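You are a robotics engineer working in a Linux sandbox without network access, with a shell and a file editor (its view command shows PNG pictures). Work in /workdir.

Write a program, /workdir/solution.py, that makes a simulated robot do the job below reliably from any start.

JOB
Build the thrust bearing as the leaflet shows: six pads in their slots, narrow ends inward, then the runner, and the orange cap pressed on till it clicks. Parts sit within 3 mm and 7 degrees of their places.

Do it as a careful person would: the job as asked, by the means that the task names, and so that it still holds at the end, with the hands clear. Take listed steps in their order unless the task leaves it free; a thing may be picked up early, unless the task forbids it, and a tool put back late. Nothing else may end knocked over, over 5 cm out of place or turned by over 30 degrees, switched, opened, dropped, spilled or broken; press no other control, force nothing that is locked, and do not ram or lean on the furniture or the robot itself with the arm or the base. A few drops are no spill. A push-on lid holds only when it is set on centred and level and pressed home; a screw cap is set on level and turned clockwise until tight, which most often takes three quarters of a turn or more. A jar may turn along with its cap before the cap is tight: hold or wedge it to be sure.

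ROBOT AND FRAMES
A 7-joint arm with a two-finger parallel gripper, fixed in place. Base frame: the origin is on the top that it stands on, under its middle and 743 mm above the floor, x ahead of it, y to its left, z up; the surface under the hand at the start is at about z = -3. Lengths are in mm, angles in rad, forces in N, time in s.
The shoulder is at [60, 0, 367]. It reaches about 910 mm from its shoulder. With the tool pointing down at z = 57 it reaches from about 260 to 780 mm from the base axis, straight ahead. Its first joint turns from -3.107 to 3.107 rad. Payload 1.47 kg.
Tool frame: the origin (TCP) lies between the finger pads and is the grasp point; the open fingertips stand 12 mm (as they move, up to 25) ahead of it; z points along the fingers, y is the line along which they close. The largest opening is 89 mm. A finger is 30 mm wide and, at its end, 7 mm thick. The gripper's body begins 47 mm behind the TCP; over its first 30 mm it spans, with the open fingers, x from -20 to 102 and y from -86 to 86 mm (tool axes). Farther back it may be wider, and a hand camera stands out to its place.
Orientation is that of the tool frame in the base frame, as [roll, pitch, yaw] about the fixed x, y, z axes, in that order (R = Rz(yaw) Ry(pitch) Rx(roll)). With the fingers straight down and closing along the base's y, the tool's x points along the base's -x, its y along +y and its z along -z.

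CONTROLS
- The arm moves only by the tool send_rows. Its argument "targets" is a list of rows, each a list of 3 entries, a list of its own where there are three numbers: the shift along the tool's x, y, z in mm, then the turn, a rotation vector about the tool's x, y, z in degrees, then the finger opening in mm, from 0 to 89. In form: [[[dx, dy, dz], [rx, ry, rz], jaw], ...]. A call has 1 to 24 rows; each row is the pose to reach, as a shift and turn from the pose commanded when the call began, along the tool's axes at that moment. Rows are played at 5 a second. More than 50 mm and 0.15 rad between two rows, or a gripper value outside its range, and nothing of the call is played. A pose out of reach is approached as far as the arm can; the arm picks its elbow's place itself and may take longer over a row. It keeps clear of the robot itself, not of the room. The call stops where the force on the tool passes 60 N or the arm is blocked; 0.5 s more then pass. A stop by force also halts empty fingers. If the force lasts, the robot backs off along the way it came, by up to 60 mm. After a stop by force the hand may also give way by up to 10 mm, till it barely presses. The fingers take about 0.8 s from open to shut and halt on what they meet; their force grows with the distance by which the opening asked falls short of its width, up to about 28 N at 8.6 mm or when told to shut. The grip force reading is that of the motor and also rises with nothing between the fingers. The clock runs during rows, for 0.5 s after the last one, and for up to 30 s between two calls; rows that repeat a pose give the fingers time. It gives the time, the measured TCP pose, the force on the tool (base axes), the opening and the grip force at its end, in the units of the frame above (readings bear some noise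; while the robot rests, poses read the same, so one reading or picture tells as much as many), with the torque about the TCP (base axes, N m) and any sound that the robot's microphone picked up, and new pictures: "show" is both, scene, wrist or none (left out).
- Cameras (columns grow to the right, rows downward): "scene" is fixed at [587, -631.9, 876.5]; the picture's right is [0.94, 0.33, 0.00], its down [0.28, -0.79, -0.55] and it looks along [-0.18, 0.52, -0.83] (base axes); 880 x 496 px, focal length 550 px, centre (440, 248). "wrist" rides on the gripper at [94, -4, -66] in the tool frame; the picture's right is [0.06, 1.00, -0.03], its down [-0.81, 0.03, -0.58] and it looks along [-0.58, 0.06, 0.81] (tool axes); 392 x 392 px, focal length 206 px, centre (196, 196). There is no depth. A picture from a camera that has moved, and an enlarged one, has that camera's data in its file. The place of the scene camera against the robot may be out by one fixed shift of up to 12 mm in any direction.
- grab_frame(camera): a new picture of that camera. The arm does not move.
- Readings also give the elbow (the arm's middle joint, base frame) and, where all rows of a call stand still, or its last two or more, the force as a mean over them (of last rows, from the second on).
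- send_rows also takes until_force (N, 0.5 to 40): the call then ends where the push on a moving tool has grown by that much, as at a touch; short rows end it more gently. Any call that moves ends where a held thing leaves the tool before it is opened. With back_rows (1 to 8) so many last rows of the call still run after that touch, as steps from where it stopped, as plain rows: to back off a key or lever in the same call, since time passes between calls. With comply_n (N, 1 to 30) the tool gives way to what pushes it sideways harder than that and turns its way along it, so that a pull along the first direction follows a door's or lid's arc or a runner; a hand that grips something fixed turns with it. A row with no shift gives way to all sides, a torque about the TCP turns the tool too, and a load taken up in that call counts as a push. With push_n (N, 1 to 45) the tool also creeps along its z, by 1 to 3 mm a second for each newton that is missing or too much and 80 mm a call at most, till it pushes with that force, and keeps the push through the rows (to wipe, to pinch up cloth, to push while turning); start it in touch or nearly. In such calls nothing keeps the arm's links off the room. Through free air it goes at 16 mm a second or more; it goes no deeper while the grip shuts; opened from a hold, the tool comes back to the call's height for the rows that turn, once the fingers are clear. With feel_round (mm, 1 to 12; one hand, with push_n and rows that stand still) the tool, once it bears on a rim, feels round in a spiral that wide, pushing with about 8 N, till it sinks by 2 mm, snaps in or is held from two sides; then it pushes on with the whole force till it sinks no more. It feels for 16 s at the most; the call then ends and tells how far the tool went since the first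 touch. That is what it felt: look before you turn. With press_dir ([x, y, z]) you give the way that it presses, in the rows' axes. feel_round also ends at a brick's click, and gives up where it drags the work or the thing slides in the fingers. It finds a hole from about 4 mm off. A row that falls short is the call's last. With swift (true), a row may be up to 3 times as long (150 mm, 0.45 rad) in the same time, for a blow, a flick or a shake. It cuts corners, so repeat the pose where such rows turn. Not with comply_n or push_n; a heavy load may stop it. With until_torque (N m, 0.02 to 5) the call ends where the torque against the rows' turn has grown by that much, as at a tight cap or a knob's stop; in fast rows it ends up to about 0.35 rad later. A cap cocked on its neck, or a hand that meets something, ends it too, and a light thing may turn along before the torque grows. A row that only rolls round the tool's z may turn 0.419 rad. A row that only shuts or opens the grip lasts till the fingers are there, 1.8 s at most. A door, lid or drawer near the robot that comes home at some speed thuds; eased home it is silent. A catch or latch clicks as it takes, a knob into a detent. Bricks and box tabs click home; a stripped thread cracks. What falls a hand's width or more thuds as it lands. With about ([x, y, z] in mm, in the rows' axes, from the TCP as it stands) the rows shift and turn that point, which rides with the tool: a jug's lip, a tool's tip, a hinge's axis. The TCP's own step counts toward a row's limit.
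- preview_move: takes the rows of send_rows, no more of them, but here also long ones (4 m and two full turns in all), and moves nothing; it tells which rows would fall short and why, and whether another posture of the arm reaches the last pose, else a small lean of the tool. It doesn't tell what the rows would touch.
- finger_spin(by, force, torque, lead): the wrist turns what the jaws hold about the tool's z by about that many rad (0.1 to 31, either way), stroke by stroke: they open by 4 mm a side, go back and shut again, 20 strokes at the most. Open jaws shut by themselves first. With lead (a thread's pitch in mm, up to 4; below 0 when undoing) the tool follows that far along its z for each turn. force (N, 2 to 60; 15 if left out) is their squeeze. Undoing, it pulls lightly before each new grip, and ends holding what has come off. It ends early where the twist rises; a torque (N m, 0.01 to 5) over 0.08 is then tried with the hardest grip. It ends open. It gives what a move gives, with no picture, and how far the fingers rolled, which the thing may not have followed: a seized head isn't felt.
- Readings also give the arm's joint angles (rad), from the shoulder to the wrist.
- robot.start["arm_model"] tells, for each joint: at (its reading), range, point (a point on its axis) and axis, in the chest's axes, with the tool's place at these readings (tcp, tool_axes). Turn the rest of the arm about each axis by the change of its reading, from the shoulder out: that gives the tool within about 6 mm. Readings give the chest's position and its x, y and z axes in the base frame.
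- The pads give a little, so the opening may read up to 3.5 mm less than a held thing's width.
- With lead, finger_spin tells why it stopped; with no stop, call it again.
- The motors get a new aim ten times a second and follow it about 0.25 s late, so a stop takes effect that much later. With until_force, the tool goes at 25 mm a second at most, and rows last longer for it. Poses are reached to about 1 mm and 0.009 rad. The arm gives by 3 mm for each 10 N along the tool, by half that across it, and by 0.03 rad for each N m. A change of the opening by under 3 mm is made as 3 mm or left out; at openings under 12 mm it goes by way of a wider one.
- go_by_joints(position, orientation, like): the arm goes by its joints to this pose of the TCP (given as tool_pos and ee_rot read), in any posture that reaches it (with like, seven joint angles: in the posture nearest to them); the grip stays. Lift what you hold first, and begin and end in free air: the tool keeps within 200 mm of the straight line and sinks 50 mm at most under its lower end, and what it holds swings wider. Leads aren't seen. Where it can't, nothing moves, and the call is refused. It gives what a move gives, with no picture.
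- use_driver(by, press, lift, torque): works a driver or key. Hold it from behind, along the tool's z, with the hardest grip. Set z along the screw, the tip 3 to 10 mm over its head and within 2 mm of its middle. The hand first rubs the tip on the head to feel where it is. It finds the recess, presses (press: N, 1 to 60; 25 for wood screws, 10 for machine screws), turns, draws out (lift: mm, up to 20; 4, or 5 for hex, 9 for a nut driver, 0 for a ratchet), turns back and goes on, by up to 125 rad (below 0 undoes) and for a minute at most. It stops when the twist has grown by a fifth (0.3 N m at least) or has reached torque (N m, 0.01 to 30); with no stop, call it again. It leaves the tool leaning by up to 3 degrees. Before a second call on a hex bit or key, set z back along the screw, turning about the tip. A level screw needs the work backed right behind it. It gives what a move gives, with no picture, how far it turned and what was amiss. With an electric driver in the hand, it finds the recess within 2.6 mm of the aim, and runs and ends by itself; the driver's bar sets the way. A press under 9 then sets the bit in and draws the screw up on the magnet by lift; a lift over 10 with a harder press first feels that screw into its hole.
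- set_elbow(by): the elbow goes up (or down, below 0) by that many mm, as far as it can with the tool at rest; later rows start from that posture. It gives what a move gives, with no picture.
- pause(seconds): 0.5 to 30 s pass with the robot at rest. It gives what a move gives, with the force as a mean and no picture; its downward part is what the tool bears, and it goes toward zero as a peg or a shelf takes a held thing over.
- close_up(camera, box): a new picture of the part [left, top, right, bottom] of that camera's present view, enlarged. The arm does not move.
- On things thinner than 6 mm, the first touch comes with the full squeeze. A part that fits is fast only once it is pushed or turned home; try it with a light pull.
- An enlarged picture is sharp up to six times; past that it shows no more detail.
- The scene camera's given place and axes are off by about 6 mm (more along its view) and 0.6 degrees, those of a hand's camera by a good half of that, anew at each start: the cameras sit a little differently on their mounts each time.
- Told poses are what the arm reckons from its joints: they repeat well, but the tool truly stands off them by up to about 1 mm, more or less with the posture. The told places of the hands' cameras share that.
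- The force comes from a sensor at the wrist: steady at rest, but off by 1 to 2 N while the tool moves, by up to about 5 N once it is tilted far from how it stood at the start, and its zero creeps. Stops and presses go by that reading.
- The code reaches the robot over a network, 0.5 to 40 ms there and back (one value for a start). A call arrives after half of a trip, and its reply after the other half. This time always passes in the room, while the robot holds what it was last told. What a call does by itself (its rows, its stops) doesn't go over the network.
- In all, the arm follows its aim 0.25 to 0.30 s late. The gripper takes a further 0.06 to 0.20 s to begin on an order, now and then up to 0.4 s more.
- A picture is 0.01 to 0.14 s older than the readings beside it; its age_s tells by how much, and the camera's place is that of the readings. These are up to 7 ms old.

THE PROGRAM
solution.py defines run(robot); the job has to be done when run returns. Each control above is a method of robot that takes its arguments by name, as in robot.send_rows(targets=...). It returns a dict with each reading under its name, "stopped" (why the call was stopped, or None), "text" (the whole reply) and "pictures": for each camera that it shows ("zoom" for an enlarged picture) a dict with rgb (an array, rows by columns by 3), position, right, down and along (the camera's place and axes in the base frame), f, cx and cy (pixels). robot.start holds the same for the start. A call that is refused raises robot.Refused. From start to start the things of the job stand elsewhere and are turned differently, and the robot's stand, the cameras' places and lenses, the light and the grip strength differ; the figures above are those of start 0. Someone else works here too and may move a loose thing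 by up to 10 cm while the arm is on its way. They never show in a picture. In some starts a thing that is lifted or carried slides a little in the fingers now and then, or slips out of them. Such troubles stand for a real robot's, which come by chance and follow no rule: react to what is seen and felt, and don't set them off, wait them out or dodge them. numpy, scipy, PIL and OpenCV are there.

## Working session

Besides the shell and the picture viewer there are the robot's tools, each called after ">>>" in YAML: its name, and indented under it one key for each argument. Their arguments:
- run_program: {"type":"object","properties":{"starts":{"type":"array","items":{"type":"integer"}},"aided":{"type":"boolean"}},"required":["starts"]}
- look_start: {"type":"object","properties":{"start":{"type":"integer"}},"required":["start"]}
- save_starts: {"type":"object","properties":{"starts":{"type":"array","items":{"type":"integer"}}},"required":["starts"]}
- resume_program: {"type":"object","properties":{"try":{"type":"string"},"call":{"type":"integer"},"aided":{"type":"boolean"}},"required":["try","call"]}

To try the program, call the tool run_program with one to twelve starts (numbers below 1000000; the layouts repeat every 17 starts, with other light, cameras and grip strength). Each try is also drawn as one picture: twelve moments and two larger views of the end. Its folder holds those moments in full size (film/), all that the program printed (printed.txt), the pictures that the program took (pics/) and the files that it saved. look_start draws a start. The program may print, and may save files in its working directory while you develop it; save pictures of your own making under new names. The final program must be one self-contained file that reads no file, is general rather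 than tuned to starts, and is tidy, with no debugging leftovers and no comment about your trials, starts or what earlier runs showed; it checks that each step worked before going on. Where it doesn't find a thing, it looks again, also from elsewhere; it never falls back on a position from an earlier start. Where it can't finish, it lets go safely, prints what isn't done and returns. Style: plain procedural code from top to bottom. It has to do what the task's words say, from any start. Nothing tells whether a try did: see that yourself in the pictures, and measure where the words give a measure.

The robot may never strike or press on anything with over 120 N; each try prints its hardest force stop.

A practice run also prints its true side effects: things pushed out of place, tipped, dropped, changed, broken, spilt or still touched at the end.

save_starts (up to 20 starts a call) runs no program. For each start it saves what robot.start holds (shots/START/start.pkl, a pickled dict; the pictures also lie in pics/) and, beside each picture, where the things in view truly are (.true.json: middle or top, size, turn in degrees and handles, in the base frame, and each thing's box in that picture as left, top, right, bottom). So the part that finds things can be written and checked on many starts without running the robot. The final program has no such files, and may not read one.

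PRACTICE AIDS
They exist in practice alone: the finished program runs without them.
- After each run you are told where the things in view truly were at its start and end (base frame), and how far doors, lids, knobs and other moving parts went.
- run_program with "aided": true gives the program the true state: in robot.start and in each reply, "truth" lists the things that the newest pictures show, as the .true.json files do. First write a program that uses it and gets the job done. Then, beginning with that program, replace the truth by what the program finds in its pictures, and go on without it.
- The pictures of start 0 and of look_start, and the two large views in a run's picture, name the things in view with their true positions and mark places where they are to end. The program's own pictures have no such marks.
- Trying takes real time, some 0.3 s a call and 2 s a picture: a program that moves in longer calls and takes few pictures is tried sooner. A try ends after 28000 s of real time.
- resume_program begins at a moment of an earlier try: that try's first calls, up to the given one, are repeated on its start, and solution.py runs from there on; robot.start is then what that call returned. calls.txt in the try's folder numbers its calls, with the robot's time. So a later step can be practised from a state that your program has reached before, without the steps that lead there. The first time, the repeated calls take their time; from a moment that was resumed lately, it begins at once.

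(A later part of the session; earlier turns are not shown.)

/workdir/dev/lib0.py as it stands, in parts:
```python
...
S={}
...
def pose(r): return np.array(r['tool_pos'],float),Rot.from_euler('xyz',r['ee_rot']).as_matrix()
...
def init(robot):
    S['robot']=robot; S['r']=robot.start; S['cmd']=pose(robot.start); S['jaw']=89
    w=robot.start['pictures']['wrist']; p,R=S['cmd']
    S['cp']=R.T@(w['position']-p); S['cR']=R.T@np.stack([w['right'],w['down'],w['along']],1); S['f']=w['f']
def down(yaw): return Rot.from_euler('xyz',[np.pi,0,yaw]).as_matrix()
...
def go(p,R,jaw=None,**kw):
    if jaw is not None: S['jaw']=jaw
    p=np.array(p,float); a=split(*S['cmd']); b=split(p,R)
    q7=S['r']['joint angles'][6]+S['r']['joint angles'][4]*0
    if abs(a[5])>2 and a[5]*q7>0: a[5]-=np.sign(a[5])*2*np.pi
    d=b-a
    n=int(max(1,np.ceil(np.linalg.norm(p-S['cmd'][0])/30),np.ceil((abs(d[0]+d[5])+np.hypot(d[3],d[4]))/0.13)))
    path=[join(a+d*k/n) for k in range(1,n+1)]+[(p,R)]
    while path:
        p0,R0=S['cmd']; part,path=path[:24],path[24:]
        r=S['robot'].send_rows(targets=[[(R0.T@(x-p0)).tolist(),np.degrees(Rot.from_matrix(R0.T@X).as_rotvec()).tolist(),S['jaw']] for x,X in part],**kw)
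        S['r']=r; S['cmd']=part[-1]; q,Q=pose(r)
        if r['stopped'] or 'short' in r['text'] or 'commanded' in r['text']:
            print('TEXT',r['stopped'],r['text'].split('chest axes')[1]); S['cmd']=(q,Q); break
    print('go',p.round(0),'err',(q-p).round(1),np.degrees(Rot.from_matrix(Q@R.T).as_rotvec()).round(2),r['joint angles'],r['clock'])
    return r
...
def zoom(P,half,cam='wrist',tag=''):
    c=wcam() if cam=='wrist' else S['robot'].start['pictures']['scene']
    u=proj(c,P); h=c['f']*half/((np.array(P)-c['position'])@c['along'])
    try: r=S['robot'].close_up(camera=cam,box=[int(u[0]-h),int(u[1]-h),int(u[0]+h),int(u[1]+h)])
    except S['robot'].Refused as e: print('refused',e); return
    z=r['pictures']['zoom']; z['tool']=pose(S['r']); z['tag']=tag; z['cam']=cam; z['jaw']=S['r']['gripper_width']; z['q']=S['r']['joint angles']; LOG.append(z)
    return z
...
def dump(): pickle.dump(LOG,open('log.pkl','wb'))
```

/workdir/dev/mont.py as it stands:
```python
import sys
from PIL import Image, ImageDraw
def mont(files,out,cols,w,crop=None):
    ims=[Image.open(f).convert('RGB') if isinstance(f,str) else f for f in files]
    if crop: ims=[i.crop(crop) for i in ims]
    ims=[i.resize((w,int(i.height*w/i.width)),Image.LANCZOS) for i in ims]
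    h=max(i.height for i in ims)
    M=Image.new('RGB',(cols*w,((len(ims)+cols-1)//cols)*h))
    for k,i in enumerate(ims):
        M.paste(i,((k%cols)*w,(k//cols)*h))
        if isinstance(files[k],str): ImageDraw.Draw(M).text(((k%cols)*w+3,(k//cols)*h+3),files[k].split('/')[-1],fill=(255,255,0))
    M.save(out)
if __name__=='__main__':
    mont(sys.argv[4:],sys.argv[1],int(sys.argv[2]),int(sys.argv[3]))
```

View /workdir/pics/a.png

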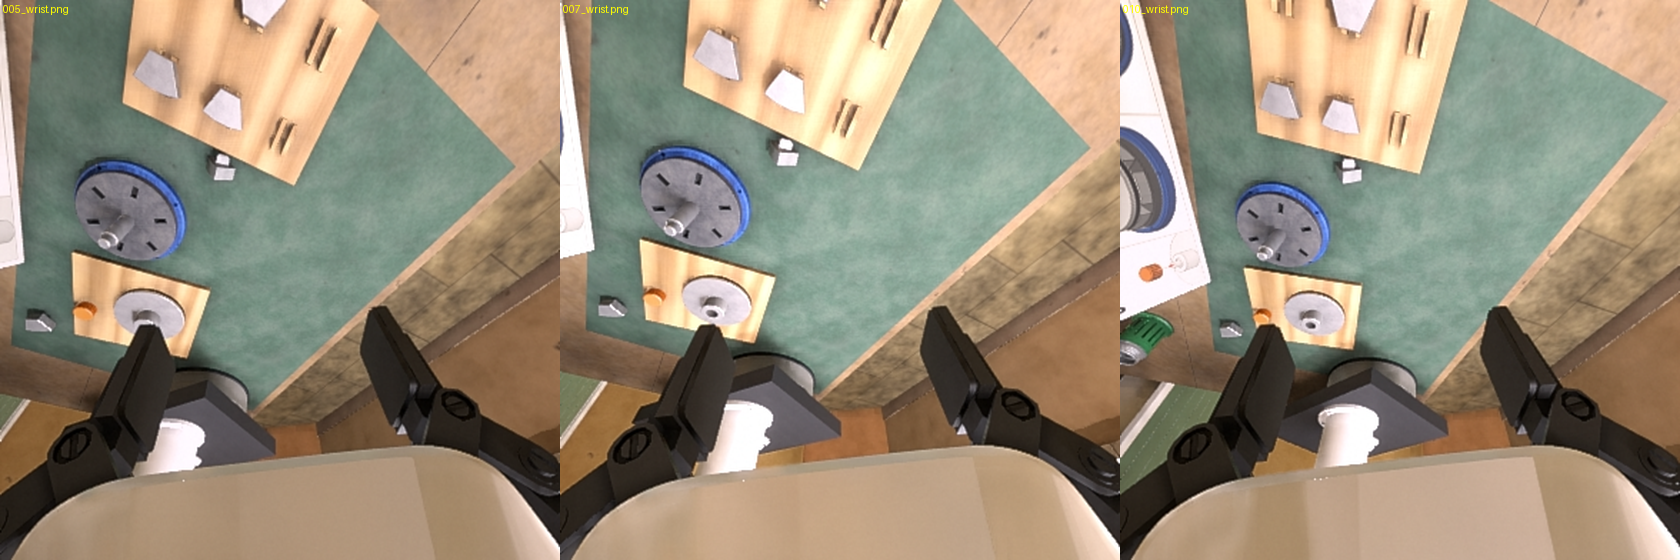

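```bash
cd /workdir; sed -i "s/print('TEXT',r\['stopped'\],r\['text'\].split('chest axes')\[1\]); S\['cmd'\]=(q,Q); break/print('TEXT',r['text']); dump(); raise SystemExit/" dev/lib0.py; cat dev/lib0.py > solution.py; cat >> solution.py <<'EOF'
def run(robot):
    init(robot)
    print(robot.set_elbow(by=-220)['elbow'])
    go([350,-200,250],down(np.radians(100)))
    go([380,-420,250],down(np.radians(-53)))
    for t in (-45,-80,-105):
        print(go([280,-280,380],down(np.radians(-53))@Rot.from_rotvec([0,np.radians(t),0]).as_matrix())['elbow'])
        robot.grab_frame(camera='wrist')
EOF
```

```text
(no output)
```

>>> run_program:
  starts: [8]
  aided: true

```text
start 8: the program ran to its end; ended at 15 s after 9 calls; force stops 0; side effects: none; picture: runs/008_start8/film.png
truly, at the start (base frame, mm): pad carrier middle [417.0, -188.0, 37.0], turned 125.0 degrees; thrust pad middle [613.0, -352.0, 5.0], turned -11.0 degrees; thrust pad middle [520.0, -430.0, 16.0], turned -51.0 degrees; thrust pad middle [340.0, 85.0, 5.0], turned 151.0 degrees; thrust pad middle [516.0, -322.0, 16.0], turned 129.0 degrees; thrust pad middle [466.0, -364.0, 16.0], turned 129.0 degrees; thrust pad middle [421.0, -327.0, 8.0], turned 44.0 degrees; carbon runner middle [268.0, -90.0, 21.0], turned 33.0 degrees; orange keeper cap middle [325.0, -7.0, 12.0], turned 77.0 degrees; runner board middle [277.0, -70.0, -1.0], turned 132.0 degrees; thrust bearing leaflet middle [636.0, -94.0, 126.0], turned -51.0 degrees; valve strainer middle [440.0, 224.0, 34.0], turned -14.0 degrees
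truly, at the end (base frame, mm): pad carrier middle [417.0, -188.0, 37.0], turned 125.0 degrees; thrust pad middle [613.0, -352.0, 5.0], turned -11.0 degrees; thrust pad middle [520.0, -430.0, 16.0], turned -51.0 degrees; thrust pad middle [516.0, -322.0, 16.0], turned 129.0 degrees; thrust pad middle [466.0, -364.0, 16.0], turned 129.0 degrees; carbon runner middle [268.0, -90.0, 21.0], turned 33.0 degrees; runner board middle [277.0, -70.0, -1.0], turned 132.0 degrees
[113.8, -290.1, 407.0]
go [ 350. -200.  250.] err [ 0.3  0.6 -0.2] [0.17 0.01 0.21] [1.028, -1.574, -1.169, 2.443, -1.257, 1.829, -1.379] 4.5
go [ 380. -420.  250.] err [-0.2  0.6  0.1] [0.24 0.07 0.  ] [1.114, -1.299, -1.431, 1.824, -1.271, 1.635, 0.749] 9.5
go [ 280. -280.  380.] err [0.5 0.6 0.4] [-0.03 -0.   -0.1 ] [1.223, -1.119, -1.414, 1.543, -0.524, 2.313, 0.899] 11.8
[20.1, -262.2, 503.0]
go [ 280. -280.  380.] err [ 0.8 -0.4  0.3] [-0.21 -0.03  0.03] [1.539, -1.23, -1.808, 1.155, -0.126, 2.653, 1.065] 13.6
[101.9, -282.0, 453.0]
go [ 280. -280.  380.] err [ 0.5 -0.6  0. ] [0.25 0.15 0.02] [1.616, -1.307, -2.108, 1.143, 0.33, 2.77, 1.293] 15.1
[118.0, -288.1, 417.1]
```

```bash
cd /workdir; d=$(ls -d runs/* | tail -1); python3 dev/mont.py pics/a.png 3 500 $(ls $d/pics/*wrist.png | tail -3)
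```

```text
(no output)
```

View /workdir/pics/a.png

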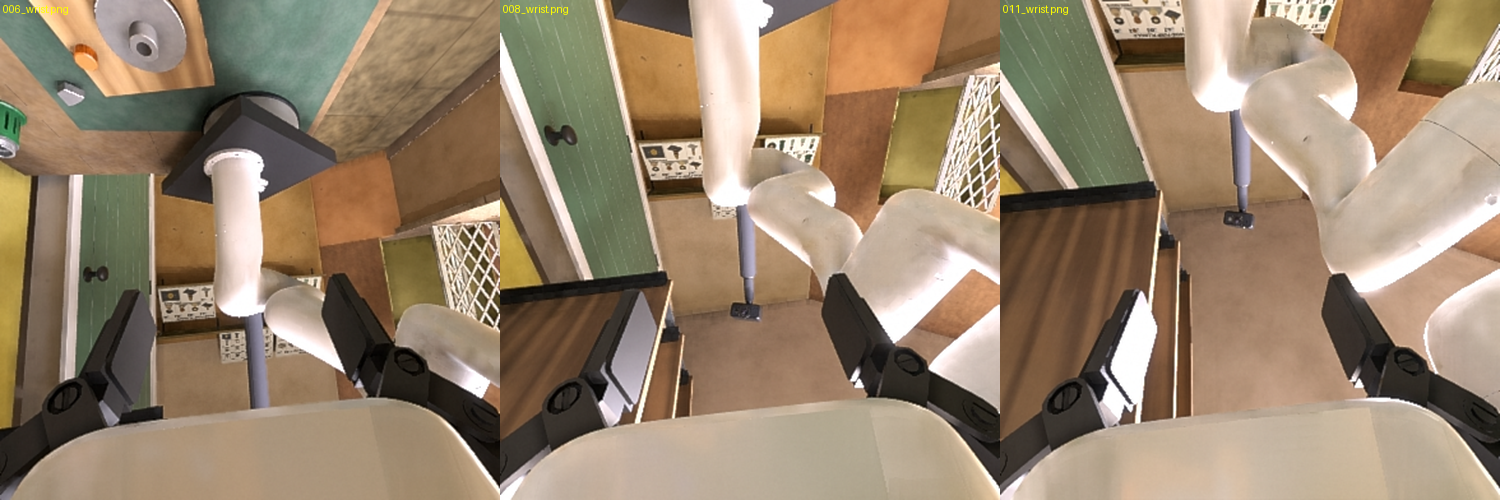

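```bash
cd /workdir; cat > dev/geo.py <<'EOF'
import numpy as np, json
def cam(f): return {k:np.array(v) for k,v in json.load(open(f)).items()}
def ray(c,u,v):
    d=c['along']+c['right']*(u-c['cx'])/c['f']+c['down']*(v-c['cy'])/c['f']; return d/np.linalg.norm(d)
def tri(obs):
    A=np.zeros((3,3));b=np.zeros(3)
    for c,u,v in obs:
        d=ray(c,u,v);M=np.eye(3)-np.outer(d,d);A+=M;b+=M@c['position']
    return np.linalg.solve(A,b)
def onz(c,u,v,z):
    d=ray(c,u,v); return c['position']+d*(z-c['position'][2])/d[2]
def proj(p,P):
    d=np.asarray(P,float)-p['position']; z=d@p['along']
    return np.stack([p['cx']+p['f']*(d@p['right'])/z,p['cy']+p['f']*(d@p['down'])/z],-1)
EOF
python3 - <<'EOF'
import sys; sys.path.insert(0,'dev')
from geo import *
d='runs/008_start8/pics/'; k=392/500
a,b,c=[cam(d+n+'_wrist.json') for n in('006','008','011')]
P=tri([(a,162*k,407*k),(b,166*k,272*k),(c,156*k,183*k)]); print(P)
n=np.array([np.cos(np.radians(39)),np.sin(np.radians(39)),0]); t=np.array([n[1],-n[0],0])
for cc,u,v in((b,170,283),(b,140,418),(b,2,303),(c,160,192),(c,140,420),(c,2,212)):
    Q=onz(cc,u*k,v*k,P[2]+15); print(Q.round(),(Q@n).round(),(Q@t).round())
s=cam('shots/8/pics/000_scene.json')
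for nm,u,v in(('mat corner',338,138),('mat near',49,282),('mat front',197,494),('wall',385,58),('wall',790,255)):
    Q=onz(s,u,v,-7); print(nm,Q.round(),(Q@n).round(),(Q@t).round())
print('carrier',np.array([417,-188,0])@n,np.array([417,-188,0])@t,'elbows',np.array([[135,-18,655],[288,-45,553]])@n)
EOF
```

```text
[167.95337894 125.23357418 568.87589012]
[173. 102. 584.] 199.0 30.0
[ 319. -138.  584.] 161.0 308.0
[447. 275. 584.] 521.0 67.0
[167. 111. 584.] 200.0 19.0
[ 372. -223.  584.] 149.0 408.0
[421. 256. 584.] 488.0 66.0
mat corner [333. 234.  -7.] 406.0 28.0
mat near [-110.  -56.   -7.] -121.0 -26.0
mat front [ 114. -436.   -7.] -185.0 411.0
wall [465. 531.  -7.] 696.0 -120.0
wall [ 964. -226.   -7.] 607.0 782.0
carrier 205.75763241018743 408.53004382169274 elbows [ 93.58693776 195.4986193 ]
```

```bash
cd /workdir; python3 - <<'EOF'
import pickle,json,numpy as np
for s in list(range(17))+[55,17,25,42]:
    st=pickle.load(open(f'shots/{s}/start.pkl','rb'))
    T=json.load(open(f'shots/{s}/pics/000_scene.true.json'))['things']
    w=st['pictures']['wrist']
    from scipy.spatial.transform import Rotation as Rot
    R=Rot.from_euler('xyz',st['ee_rot']).as_matrix()
    print(s,st['tool_pos'],st['joint angles'],st['elbow'],(R.T@(w['position']-st['tool_pos'])).round(0),(R.T@w['along']).round(2))
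EOF
```

```text
0 [202.4, -302.0, 377.9] [-1.244, -0.496, 0.094, 2.358, 0.045, 1.278, 1.967] [35.0, 90.1, 649.9] [ 92.  -3. -65.] [-0.58  0.06  0.81]
1 [441.9, -279.7, 243.8] [-0.213, 0.124, -0.429, 2.157, 0.07, 0.871, 2.456] [137.2, -38.9, 652.1] [ 88.  -3. -64.] [-0.54  0.01  0.84]
2 [314.2, 339.4, 306.9] [0.756, -0.129, 0.168, 2.241, 0.024, 1.028, -2.232] [63.9, 15.9, 663.9] [ 86.  -3. -66.] [-0.54 -0.06  0.84]
3 [257.8, 189.9, 325.8] [0.778, -0.702, -0.01, 2.644, -0.009, 1.199, -2.368] [-46.1, -105.1, 625.2] [ 86.  -1. -63.] [-0.45 -0.02  0.89]
4 [443.3, -132.7, 284.6] [-1.869, -0.894, 1.278, 2.272, 0.873, 1.337, 2.121] [172.1, 193.9, 563.2] [ 87.  -2. -62.] [-0.46 -0.05  0.89]
5 [413.7, 43.6, 320.6] [0.846, -0.475, -0.648, 2.419, -0.307, 1.134, -2.751] [20.0, -93.1, 647.0] [ 83.   5. -62.] [-0.58 -0.06  0.81]
6 [452.4, -98.3, 327.1] [-1.796, -0.941, 1.18, 2.196, 0.848, 1.475, 2.197] [157.0, 208.0, 556.0] [ 92.   4. -64.] [-0.58 -0.07  0.81]
7 [331.0, -326.7, 255.8] [-0.916, -0.056, 0.037, 2.323, 0.003, 0.874, 2.26] [83.2, -27.1, 662.9] [ 88.   4. -66.] [-0.55 -0.04  0.83]
8 [391.0, -5.1, 298.6] [0.846, -0.632, -0.77, 2.531, -0.469, 1.14, -2.751] [-7.1, -131.1, 626.0] [ 84.   3. -64.] [-0.58  0.06  0.82]
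9 [515.1, 7.6, 278.2] [1.686, -0.555, -1.515, 2.143, -0.625, 1.119, -2.655] [129.8, -145.0, 617.9] [ 93.   5. -67.] [-0.54  0.06  0.84]
10 [416.0, 202.9, 333.8] [1.035, -0.229, -0.482, 2.234, -0.117, 1.114, -2.525] [70.1, -31.1, 663.2] [ 90.  -2. -67.] [-0.53 -0.    0.85]
11 [341.3, -217.6, 271.7] [-0.923, -0.325, 0.257, 2.527, 0.101, 0.932, 2.402] [43.0, 43.8, 661.1] [ 90.  -3. -64.] [-0.57 -0.07  0.82]
12 [453.6, -9.2, 299.1] [-1.686, 0.888, 1.934, 2.29, -0.836, 1.361, -2.487] [84.2, -219.9, 566.3] [ 93.  -1. -68.] [-0.44  0.05  0.9 ]
13 [496.9, -195.3, 265.9] [-0.318, 0.099, -0.106, 2.107, 0.012, 0.937, 2.712] [134.7, -30.0, 652.8] [ 90.   6. -68.] [-0.5  -0.01  0.87]
14 [435.7, -156.9, 317.1] [-0.946, -0.227, 0.518, 2.278, 0.127, 1.063, 2.641] [68.9, 32.9, 662.9] [ 88.   3. -64.] [-0.57  0.04  0.82]
15 [345.7, -184.5, 310.2] [-1.038, -0.469, 0.424, 2.499, 0.211, 1.082, 2.388] [33.0, 88.1, 649.9] [ 84.   2. -66.] [-0.53  0.02  0.85]
16 [441.4, -139.3, 307.8] [-0.984, -0.23, 0.6, 2.299, 0.15, 1.038, 2.669] [71.0, 37.0, 661.9] [ 86.   4. -68.] [-0.55  0.03  0.83]
55 [460.5, 47.0, 303.6] [1.504, -0.66, -1.201, 2.276, -0.654, 1.222, -2.494] [98.2, -168.0, 610.0] [ 86.  -4. -63.] [-0.51  0.01  0.86]
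17 [471.7, -234.0, 376.5] [-0.555, -0.014, 0.038, 1.915, 0.0, 1.241, 2.625] [102.1, -24.0, 660.9] [ 82.   7. -62.] [-0.44 -0.01  0.9 ]
25 [342.8, -194.6, 283.3] [-0.885, -0.393, 0.269, 2.545, 0.122, 0.979, 2.438] [29.0, 59.0, 657.1] [ 90.  -3. -64.] [-0.57 -0.    0.82]
42 [391.3, 18.4, 263.1] [1.122, -0.719, -0.991, 2.576, -0.663, 1.112, -2.543] [25.1, -174.0, 605.9] [ 86.  -0. -62.] [-0.56 -0.05  0.83]
```

```bash
cd /workdir; cat > dev/kin.py <<'EOF'
UP = np.array([0.0, 0.0, 1.0])
def unit(v): return v/np.linalg.norm(v)
def turn(v):
    a=np.linalg.norm(v)
    if a<1e-12: return np.eye(3)
    x,y,z=np.asarray(v)/a; K=np.array([[0,-z,y],[z,0,-x],[-y,x,0]])
    return np.eye(3)+np.sin(a)*K+(1-np.cos(a))*K@K
def arm_of(start):
    m=start['arm_model']; c=np.array(start['chest position'])
    return dict(at=np.array(m['at']),range=np.array(m['range']),point=np.array(m['point'])+c,axis=np.array([unit(np.array(a)) for a in m['axis']]),tcp=np.array(m['tcp'])+c,R=np.array(m['tool_axes']).T)
def forward(arm,q):
    R=np.eye(3); t=np.zeros(3); P=[];A=[]
    for p,a,d in zip(arm['point'],arm['axis'],q-arm['at']):
        P.append(R@p+t); A.append(R@a)
        R=R@turn(a*d); t=P[-1]-R@p
    return R@arm['tcp']+t,R@arm['R'],np.array(P),np.array(A)
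def posture(arm,p,R,side,swivel=1.5):
    s=arm['point'][0]; az=np.arctan2(p[1]-s[1],p[0]-s[0])
    q=np.array([az+side*1.1,1.5,-side*1.6,2.0,side*1.5,1.5,0.])
    Q=forward(arm,q)[1]; M=Q.T@R; q[6]=np.arctan2(M[1,0]-M[0,1],M[0,0]+M[1,1])
    for it in range(40):
        x,Q,P,A=forward(arm,q)
        n=unit(P[5]-s); v=unit(np.cross(UP,n)); m=np.cross(n,v)*np.sin(swivel)-side*v*np.cos(swivel)
        JE=np.cross(A,P[3]-P)*(np.arange(7)<3)[:,None]; JW=np.cross(A,P[5]-P)*(np.arange(7)<4)[:,None]
        J=np.vstack([np.cross(A,x-P).T,200*A.T,(JE-JW*((P[3]-s)@n)/np.linalg.norm(P[5]-s))@m])
        e=np.r_[p-x,200*Rot.from_matrix(R@Q.T).as_rotvec(),-(P[3]-s)@m]
        if np.abs(e).max()<0.05: 
            q[[0,2,4,6]]=(q[[0,2,4,6]]+np.pi)%(2*np.pi)-np.pi
            return q
        d=J.T@np.linalg.solve(J@J.T+25*np.eye(7),e); q=q+d*min(1,0.5/np.abs(d).max())
def goj(p,R,q=None):
    p=np.array(p,float)
    if q is None: q=posture(S['arm'],p,R,S['side'])
    if q is None or abs(q[6])>3.0: print('no posture',q); return
    t=time.time()
    try: r=S['robot'].go_by_joints(position=p.tolist(),orientation=Rot.from_matrix(R).as_euler('xyz').tolist(),like=[float(a) for a in q])
    except S['robot'].Refused as e: print('refused',p,e); return
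    S['r']=r; S['cmd']=(p,R); x,Q=pose(r)
    print('goj',p.round(0),'err',(x-p).round(1),np.degrees(Rot.from_matrix(Q@R.T).as_rotvec()).round(2),q.round(2),np.abs(q-r['joint angles']).max().round(3),r['clock'],round(time.time()-t,1),r['stopped'] or '')
    if r['stopped']: dump(); raise SystemExit
    return r
def view(P,yaw,dist,elev,tilt=0):
    R=down(yaw)@Rot.from_rotvec([0,np.radians(tilt),0]).as_matrix()
    e=np.radians(elev); cam=np.array(P)+dist*np.array([np.cos(yaw)*np.cos(e),np.sin(yaw)*np.cos(e),np.sin(e)])
    return goj(cam-R@S['cp'],R)
def home(az,side):
    S['arm']=arm_of(S['robot'].start); S['side']=side
    q=np.array([az,0,0,2.25,0,np.pi-2.25,0]); p,R=forward(S['arm'],q)[:2]; goj(p,R,q)
    goj([p[0],p[1],230],down(az))
EOF
cat dev/lib0.py dev/kin.py > solution.py; cat >> solution.py <<'EOF'
def run(robot):
    init(robot); t0=time.time()
    home(np.radians(-70),-1)
    C=[417,-188,30]; A=[421,-327,8]; B=[516,-322,16]; RU=[268,-90,21]; CP=[325,-7,12]; D=[613,-352,5]
    for yaw in (160,110,60,10,-40,-90,-130):
        if view(C,np.radians(yaw),230,58): zoom(C,85,tag='carrier'); zoom([417,-188,55],40,tag='post')
    if view(C,np.radians(-110),300,28,-25): zoom(C,85,tag='carrier'); zoom([417,-188,55],45,tag='post')
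    if view(A,np.radians(-120),260,22,-40): zoom(A,36,tag='padA'); zoom(B,36,tag='padB')
    for yaw in (-140,-90,-40,10,60,110,150):
        if view(A,np.radians(yaw),220,55): zoom(A,36,tag='padA'); zoom(B,36,tag='padB')
    for yaw in (100,20,-60,-140):
        if view(D,np.radians(yaw),220,55): zoom(D,36,tag='padD'); zoom(B,36,tag='padB')
    for yaw in (-100,0,80):
        if view(RU,np.radians(yaw),240,55): zoom(RU,70,tag='runner'); zoom(CP,30,tag='cap')
    G=np.array([370,-560,330.])
    for yaw,jaw in ((-105,89),(-105,45),(-105,0),(-15,45)):
        R=turn(np.radians(50)*np.array([np.cos(-.25),np.sin(-.25),0])*-1)@down(np.radians(yaw))
        goj(G,R); go(G,R,jaw); go(G,R,jaw); zoom(G-R[:,2]*25,70,'scene','grip'); zoom(G-R[:,2]*90,130,'scene','hand')
        robot.grab_frame(camera='wrist')
    dump(); print('real',time.time()-t0)
EOF
```

```text
(no output)
```

>>> run_program:
  starts: [8]
  aided: true

```text
start 8: the program ran to its end; ended at 67 s after 93 calls; force stops 0; side effects: none; picture: runs/009_start8/film.png
truly, at the start (base frame, mm): pad carrier middle [417.0, -188.0, 37.0], turned 125.0 degrees; thrust pad middle [613.0, -352.0, 5.0], turned -11.0 degrees; thrust pad middle [520.0, -430.0, 16.0], turned -51.0 degrees; thrust pad middle [340.0, 85.0, 5.0], turned 151.0 degrees; thrust pad middle [516.0, -322.0, 16.0], turned 129.0 degrees; thrust pad middle [466.0, -364.0, 16.0], turned 129.0 degrees; thrust pad middle [421.0, -327.0, 8.0], turned 44.0 degrees; carbon runner middle [268.0, -90.0, 21.0], turned 33.0 degrees; orange keeper cap middle [325.0, -7.0, 12.0], turned 77.0 degrees; runner board middle [277.0, -70.0, -1.0], turned 132.0 degrees; thrust bearing leaflet middle [636.0, -94.0, 126.0], turned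 -51.0 degrees; valve strainer middle [440.0, 224.0, 34.0], turned -14.0 degrees
truly, at the end (base frame, mm): pad carrier middle [417.0, -188.0, 37.0], turned 125.0 degrees; thrust pad middle [613.0, -352.0, 5.0], turned -11.0 degrees; thrust pad middle [520.0, -430.0, 16.0], turned -51.0 degrees; thrust pad middle [340.0, 85.0, 5.0], turned 151.0 degrees; thrust pad middle [516.0, -322.0, 16.0], turned 129.0 degrees; thrust pad middle [466.0, -364.0, 16.0], turned 129.0 degrees; thrust pad middle [421.0, -327.0, 8.0], turned 44.0 degrees; carbon runner middle [268.0, -90.0, 21.0], turned 33.0 degrees; orange keeper cap middle [325.0, -7.0, 12.0], turned 77.0 degrees; pad board middle [493.0, -397.0, 3.0], turned 129.0 degrees
[-2.03  1.5   1.55  2.2  -1.53  1.52 -1.74] 0.073 34.7 1.2 
goj [ 383. -309.  124.] err [ 0.1 -0.3 -0.1] [ 0.08 -0.05 -0.11] [-2.1   1.5   1.55  2.21 -1.53  1.51 -2.5 ] 0.089 36.3 1.2 
goj [ 603. -311.  121.] err [-0.1  0.3 -0.2] [0.13 0.23 0.1 ] [-1.34  1.52  1.52  1.43 -1.51  1.53 -1.65] 0.013 38.0 1.4 
goj [ 651. -335.  121.] err [-0.4 -0.1 -0.2] [ 0.09  0.03 -0.  ] [-1.11  1.53  1.51  1.07 -1.51  1.54 -0.39] 0.103 40.2 1.8 
goj [ 637. -387.  121.] err [-0.1  0.  -0.6] [ 0.22 -0.04 -0.1 ] [-1.11  1.54  1.51  0.94 -1.51  1.54  0.88] 0.117 42.4 1.7 
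goj [ 583. -381.  121.] err [-0.  -0.6 -0. ] [-0.16 -0.13  0.08] [-1.37  1.53  1.52  1.3  -1.51  1.53  2.38] 0.088 44.8 1.9 
goj [ 262. -143.  153.] err [-0.1  0.2  0.4] [-0.04  0.1  -0.27] [-2.58  1.52  1.73  2.89 -1.4   1.56  2.06] 0.051 47.3 2.0 
goj [321. -87. 153.] err [-0.2 -0.   0. ] [-0.09  0.11  0.23] [-2.18  1.5   1.71  2.8  -1.42  1.55  0.62] 0.045 49.6 1.9 
refused [274.16805014 -37.00896963 153.19462582] it found no way there; nothing moved
goj [ 370. -560.  330.] err [ 0.4  0.8 -0.3] [-0.04 -0.05  0.02] [-1.94  1.37  1.76  1.9  -2.19  1.83  1.65] 0.071 52.4 1.9 
go [ 370. -560.  330.] err [ 0.  -0.4 -0.4] [-0.04 -0.05  0.02] [-1.953, 1.299, 1.721, 1.894, -2.133, 1.772, 1.686] 54.1
go [ 370. -560.  330.] err [ 0.1 -0.3 -0.4] [-0.04 -0.05  0.02] [-1.953, 1.299, 1.721, 1.895, -2.133, 1.772, 1.686] 55.0
goj [ 370. -560.  330.] err [ 0.1 -0.3 -0.4] [-0.04 -0.05  0.02] [-1.94  1.37  1.76  1.9  -2.19  1.83  1.65] 0.071 55.8 0.6 
go [ 370. -560.  330.] err [ 0.  -0.3 -0.4] [-0.04 -0.05  0.02] [-1.953, 1.299, 1.721, 1.895, -2.133, 1.772, 1.686] 57.6
go [ 370. -560.  330.] err [ 0.  -0.3 -0.4] [-0.04 -0.05  0.02] [-1.953, 1.299, 1.721, 1.895, -2.133, 1.772, 1.686] 58.5
goj [ 370. -560.  330.] err [ 0.1 -0.3 -0.4] [-0.04 -0.05  0.02] [-1.94  1.37  1.76  1.9  -2.19  1.83  1.65] 0.071 59.3 0.5 
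go [ 370. -560.  330.] err [ 0.  -0.3 -0.4] [-0.04 -0.05  0.02] [-1.953, 1.299, 1.721, 1.895, -2.133, 1.772, 1.686] 60.6
go [ 370. -560.  330.] err [ 0.1 -0.3 -0.4] [-0.04 -0.05  0.02] [-1.953, 1.299, 1.721, 1.895, -2.133, 1.772, 1.686] 61.5
goj [ 370. -560.  330.] err [-0.3 -0.3 -0.4] [-0.03 -0.11 -0.02] [-1.94  1.37  1.76  1.9  -2.19  1.83  0.08] 0.083 64.1 2.3 
go [ 370. -560.  330.] err [-0.4 -0.3  0.6] [0.   0.   0.03] [-1.957, 1.285, 1.716, 1.894, -2.121, 1.761, 0.119] 65.6
go [ 370. -560.  330.] err [-0.3 -0.2  0.5] [0.   0.   0.03] [-1.957, 1.285, 1.716, 1.894, -2.121, 1.761, 0.119] 66.5
real 71.59782218933105
```

```bash
cd /workdir; d=$(ls -d runs/* | tail -1); head -16 $d/printed.txt | cut -c1-160
```

```text
goj [ 212. -417.  258.] err [-0.4  0.  -0.3] [0.11 0.02 0.05] [-1.22  0.    0.    2.25  0.    0.89  0.  ] 0.138 3.8 3.0 
goj [ 212. -417.  230.] err [ 0.  -0.7  0.6] [ 0.14 -0.05  0.04] [-2.56  1.4   1.79  2.17 -1.31  1.66  0.86] 0.064 6.8 2.0 
goj [ 381. -178.  161.] err [-0.5  0.5 -0.3] [-0.09  0.03  0.08] [-2.07  1.48  1.68  2.49 -1.43  1.56 -2.37] 0.055 11.1 3.2 
goj [ 401. -154.  161.] err [ 0.3 -0.1 -0.3] [-0.03  0.09  0.12] [-1.96  1.47  1.67  2.46 -1.43  1.56 -1.42] 0.063 13.0 1.4 
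goj [ 433. -154.  161.] err [-0.3  0.1 -0.2] [-0.12  0.03 -0.01] [-1.85  1.47  1.66  2.36 -1.44  1.56 -0.53] 0.071 14.7 1.3 
goj [ 453. -178.  161.] err [0.4 0.3 0.1] [ 0.07  0.13 -0.09] [-1.8   1.47  1.64  2.26 -1.44  1.56  0.29] 0.075 16.4 1.2 
goj [ 448. -210.  161.] err [ 0.3  0.5 -0. ] [ 0.23 -0.04 -0.11] [-1.85  1.47  1.64  2.23 -1.45  1.56  1.08] 0.036 18.0 1.2 
goj [ 420. -225.  161.] err [-0.1  0.2  0.2] [-0.23 -0.21 -0.18] [-1.96  1.47  1.65  2.29 -1.44  1.56  1.9 ] 0.069 19.7 1.3 
goj [ 395. -219.  161.] err [-0.4  0.   0.1] [-0.22 -0.08  0.17] [-2.04  1.47  1.66  2.37 -1.44  1.56  2.6 ] 0.08 21.2 1.2 
goj [ 365. -341.  148.] err [ 0.2 -0.2 -0.3] [0.12 0.05 0.15] [-2.17  1.51  1.54  1.96 -1.09  1.46  1.67] 0.025 23.0 1.2 
goj [ 356. -445.  110.] err [-0.1 -0.1 -0.2] [ 0.2  -0.09  0.04] [-2.03  1.6   1.45  1.44 -0.89  1.51  1.44] 0.021 24.3 0.9 
goj [ 391. -356.  124.] err [ 0.4 -0.1  0.5] [-0.09  0.07 -0.03] [-2.05  1.5   1.55  2.06 -1.52  1.52  2.46] 0.086 26.2 1.4 
goj [ 424. -369.  124.] err [ 0.2 -0.2 -0.1] [0.11 0.21 0.1 ] [-1.93  1.51  1.54  1.94 -1.52  1.52  1.57] 0.087 28.0 1.3 
goj [ 455. -351.  124.] err [ 0.2 -0.1 -0.2] [0.06 0.1  0.18] [-1.84  1.51  1.54  1.89 -1.52  1.52  0.75] 0.007 29.6 1.3 
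goj [ 462. -317.  124.] err [0.3 0.6 0.3] [-0.22  0.08  0.2 ] [-1.83  1.51  1.54  1.96 -1.52  1.52 -0.04] 0.062 31.3 1.1 
goj [ 439. -289.  124.] err [-0.3  0.1  0.6] [-0.   -0.24  0.1 ] [-1.9   1.5   1.55  2.1  -1.52  1.52 -0.85] 0.025 33.0 1.1 
```

```bash
cd /workdir; python3 - <<'EOF'
import pickle,sys; sys.path.insert(0,'dev')
from mont import *
L=pickle.load(open('runs/009_start8/log.pkl','rb'))
print([(i,z['tag']) for i,z in enumerate(L)])
def im(i):
    I=Image.fromarray(L[i]['rgb']); ImageDraw.Draw(I).text((3,3),str(i),fill=(255,255,0)); return I
mont([im(i) for i in (0,1,14,15,16,17,18,20,22,24,26,28,30,32,40,41)],'pics/a.png',4,392)
mont([im(i) for i,z in enumerate(L) if z['tag'] in('grip',)]+[im(len(L)-1),im(len(L)-7)],'pics/b.png',2,760)
EOF
```

```text
[(0, 'carrier'), (1, 'post'), (2, 'carrier'), (3, 'post'), (4, 'carrier'), (5, 'post'), (6, 'carrier'), (7, 'post'), (8, 'carrier'), (9, 'post'), (10, 'carrier'), (11, 'post'), (12, 'carrier'), (13, 'post'), (14, 'carrier'), (15, 'post'), (16, 'padA'), (17, 'padB'), (18, 'padA'), (19, 'padB'), (20, 'padA'), (21, 'padB'), (22, 'padA'), (23, 'padB'), (24, 'padA'), (25, 'padB'), (26, 'padA'), (27, 'padB'), (28, 'padA'), (29, 'padB'), (30, 'padA'), (31, 'padB'), (32, 'padD'), (33, 'padB'), (34, 'padD'), (35, 'padB'), (36, 'padD'), (37, 'padB'), (38, 'padD'), (39, 'padB'), (40, 'runner'), (41, 'cap'), (42, 'runner'), (43, 'cap'), (44, 'grip'), (45, 'hand'), (46, 'grip'), (47, 'hand'), (48, 'grip'), (49, 'hand'), (50, 'grip'), (51, 'hand')]
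```

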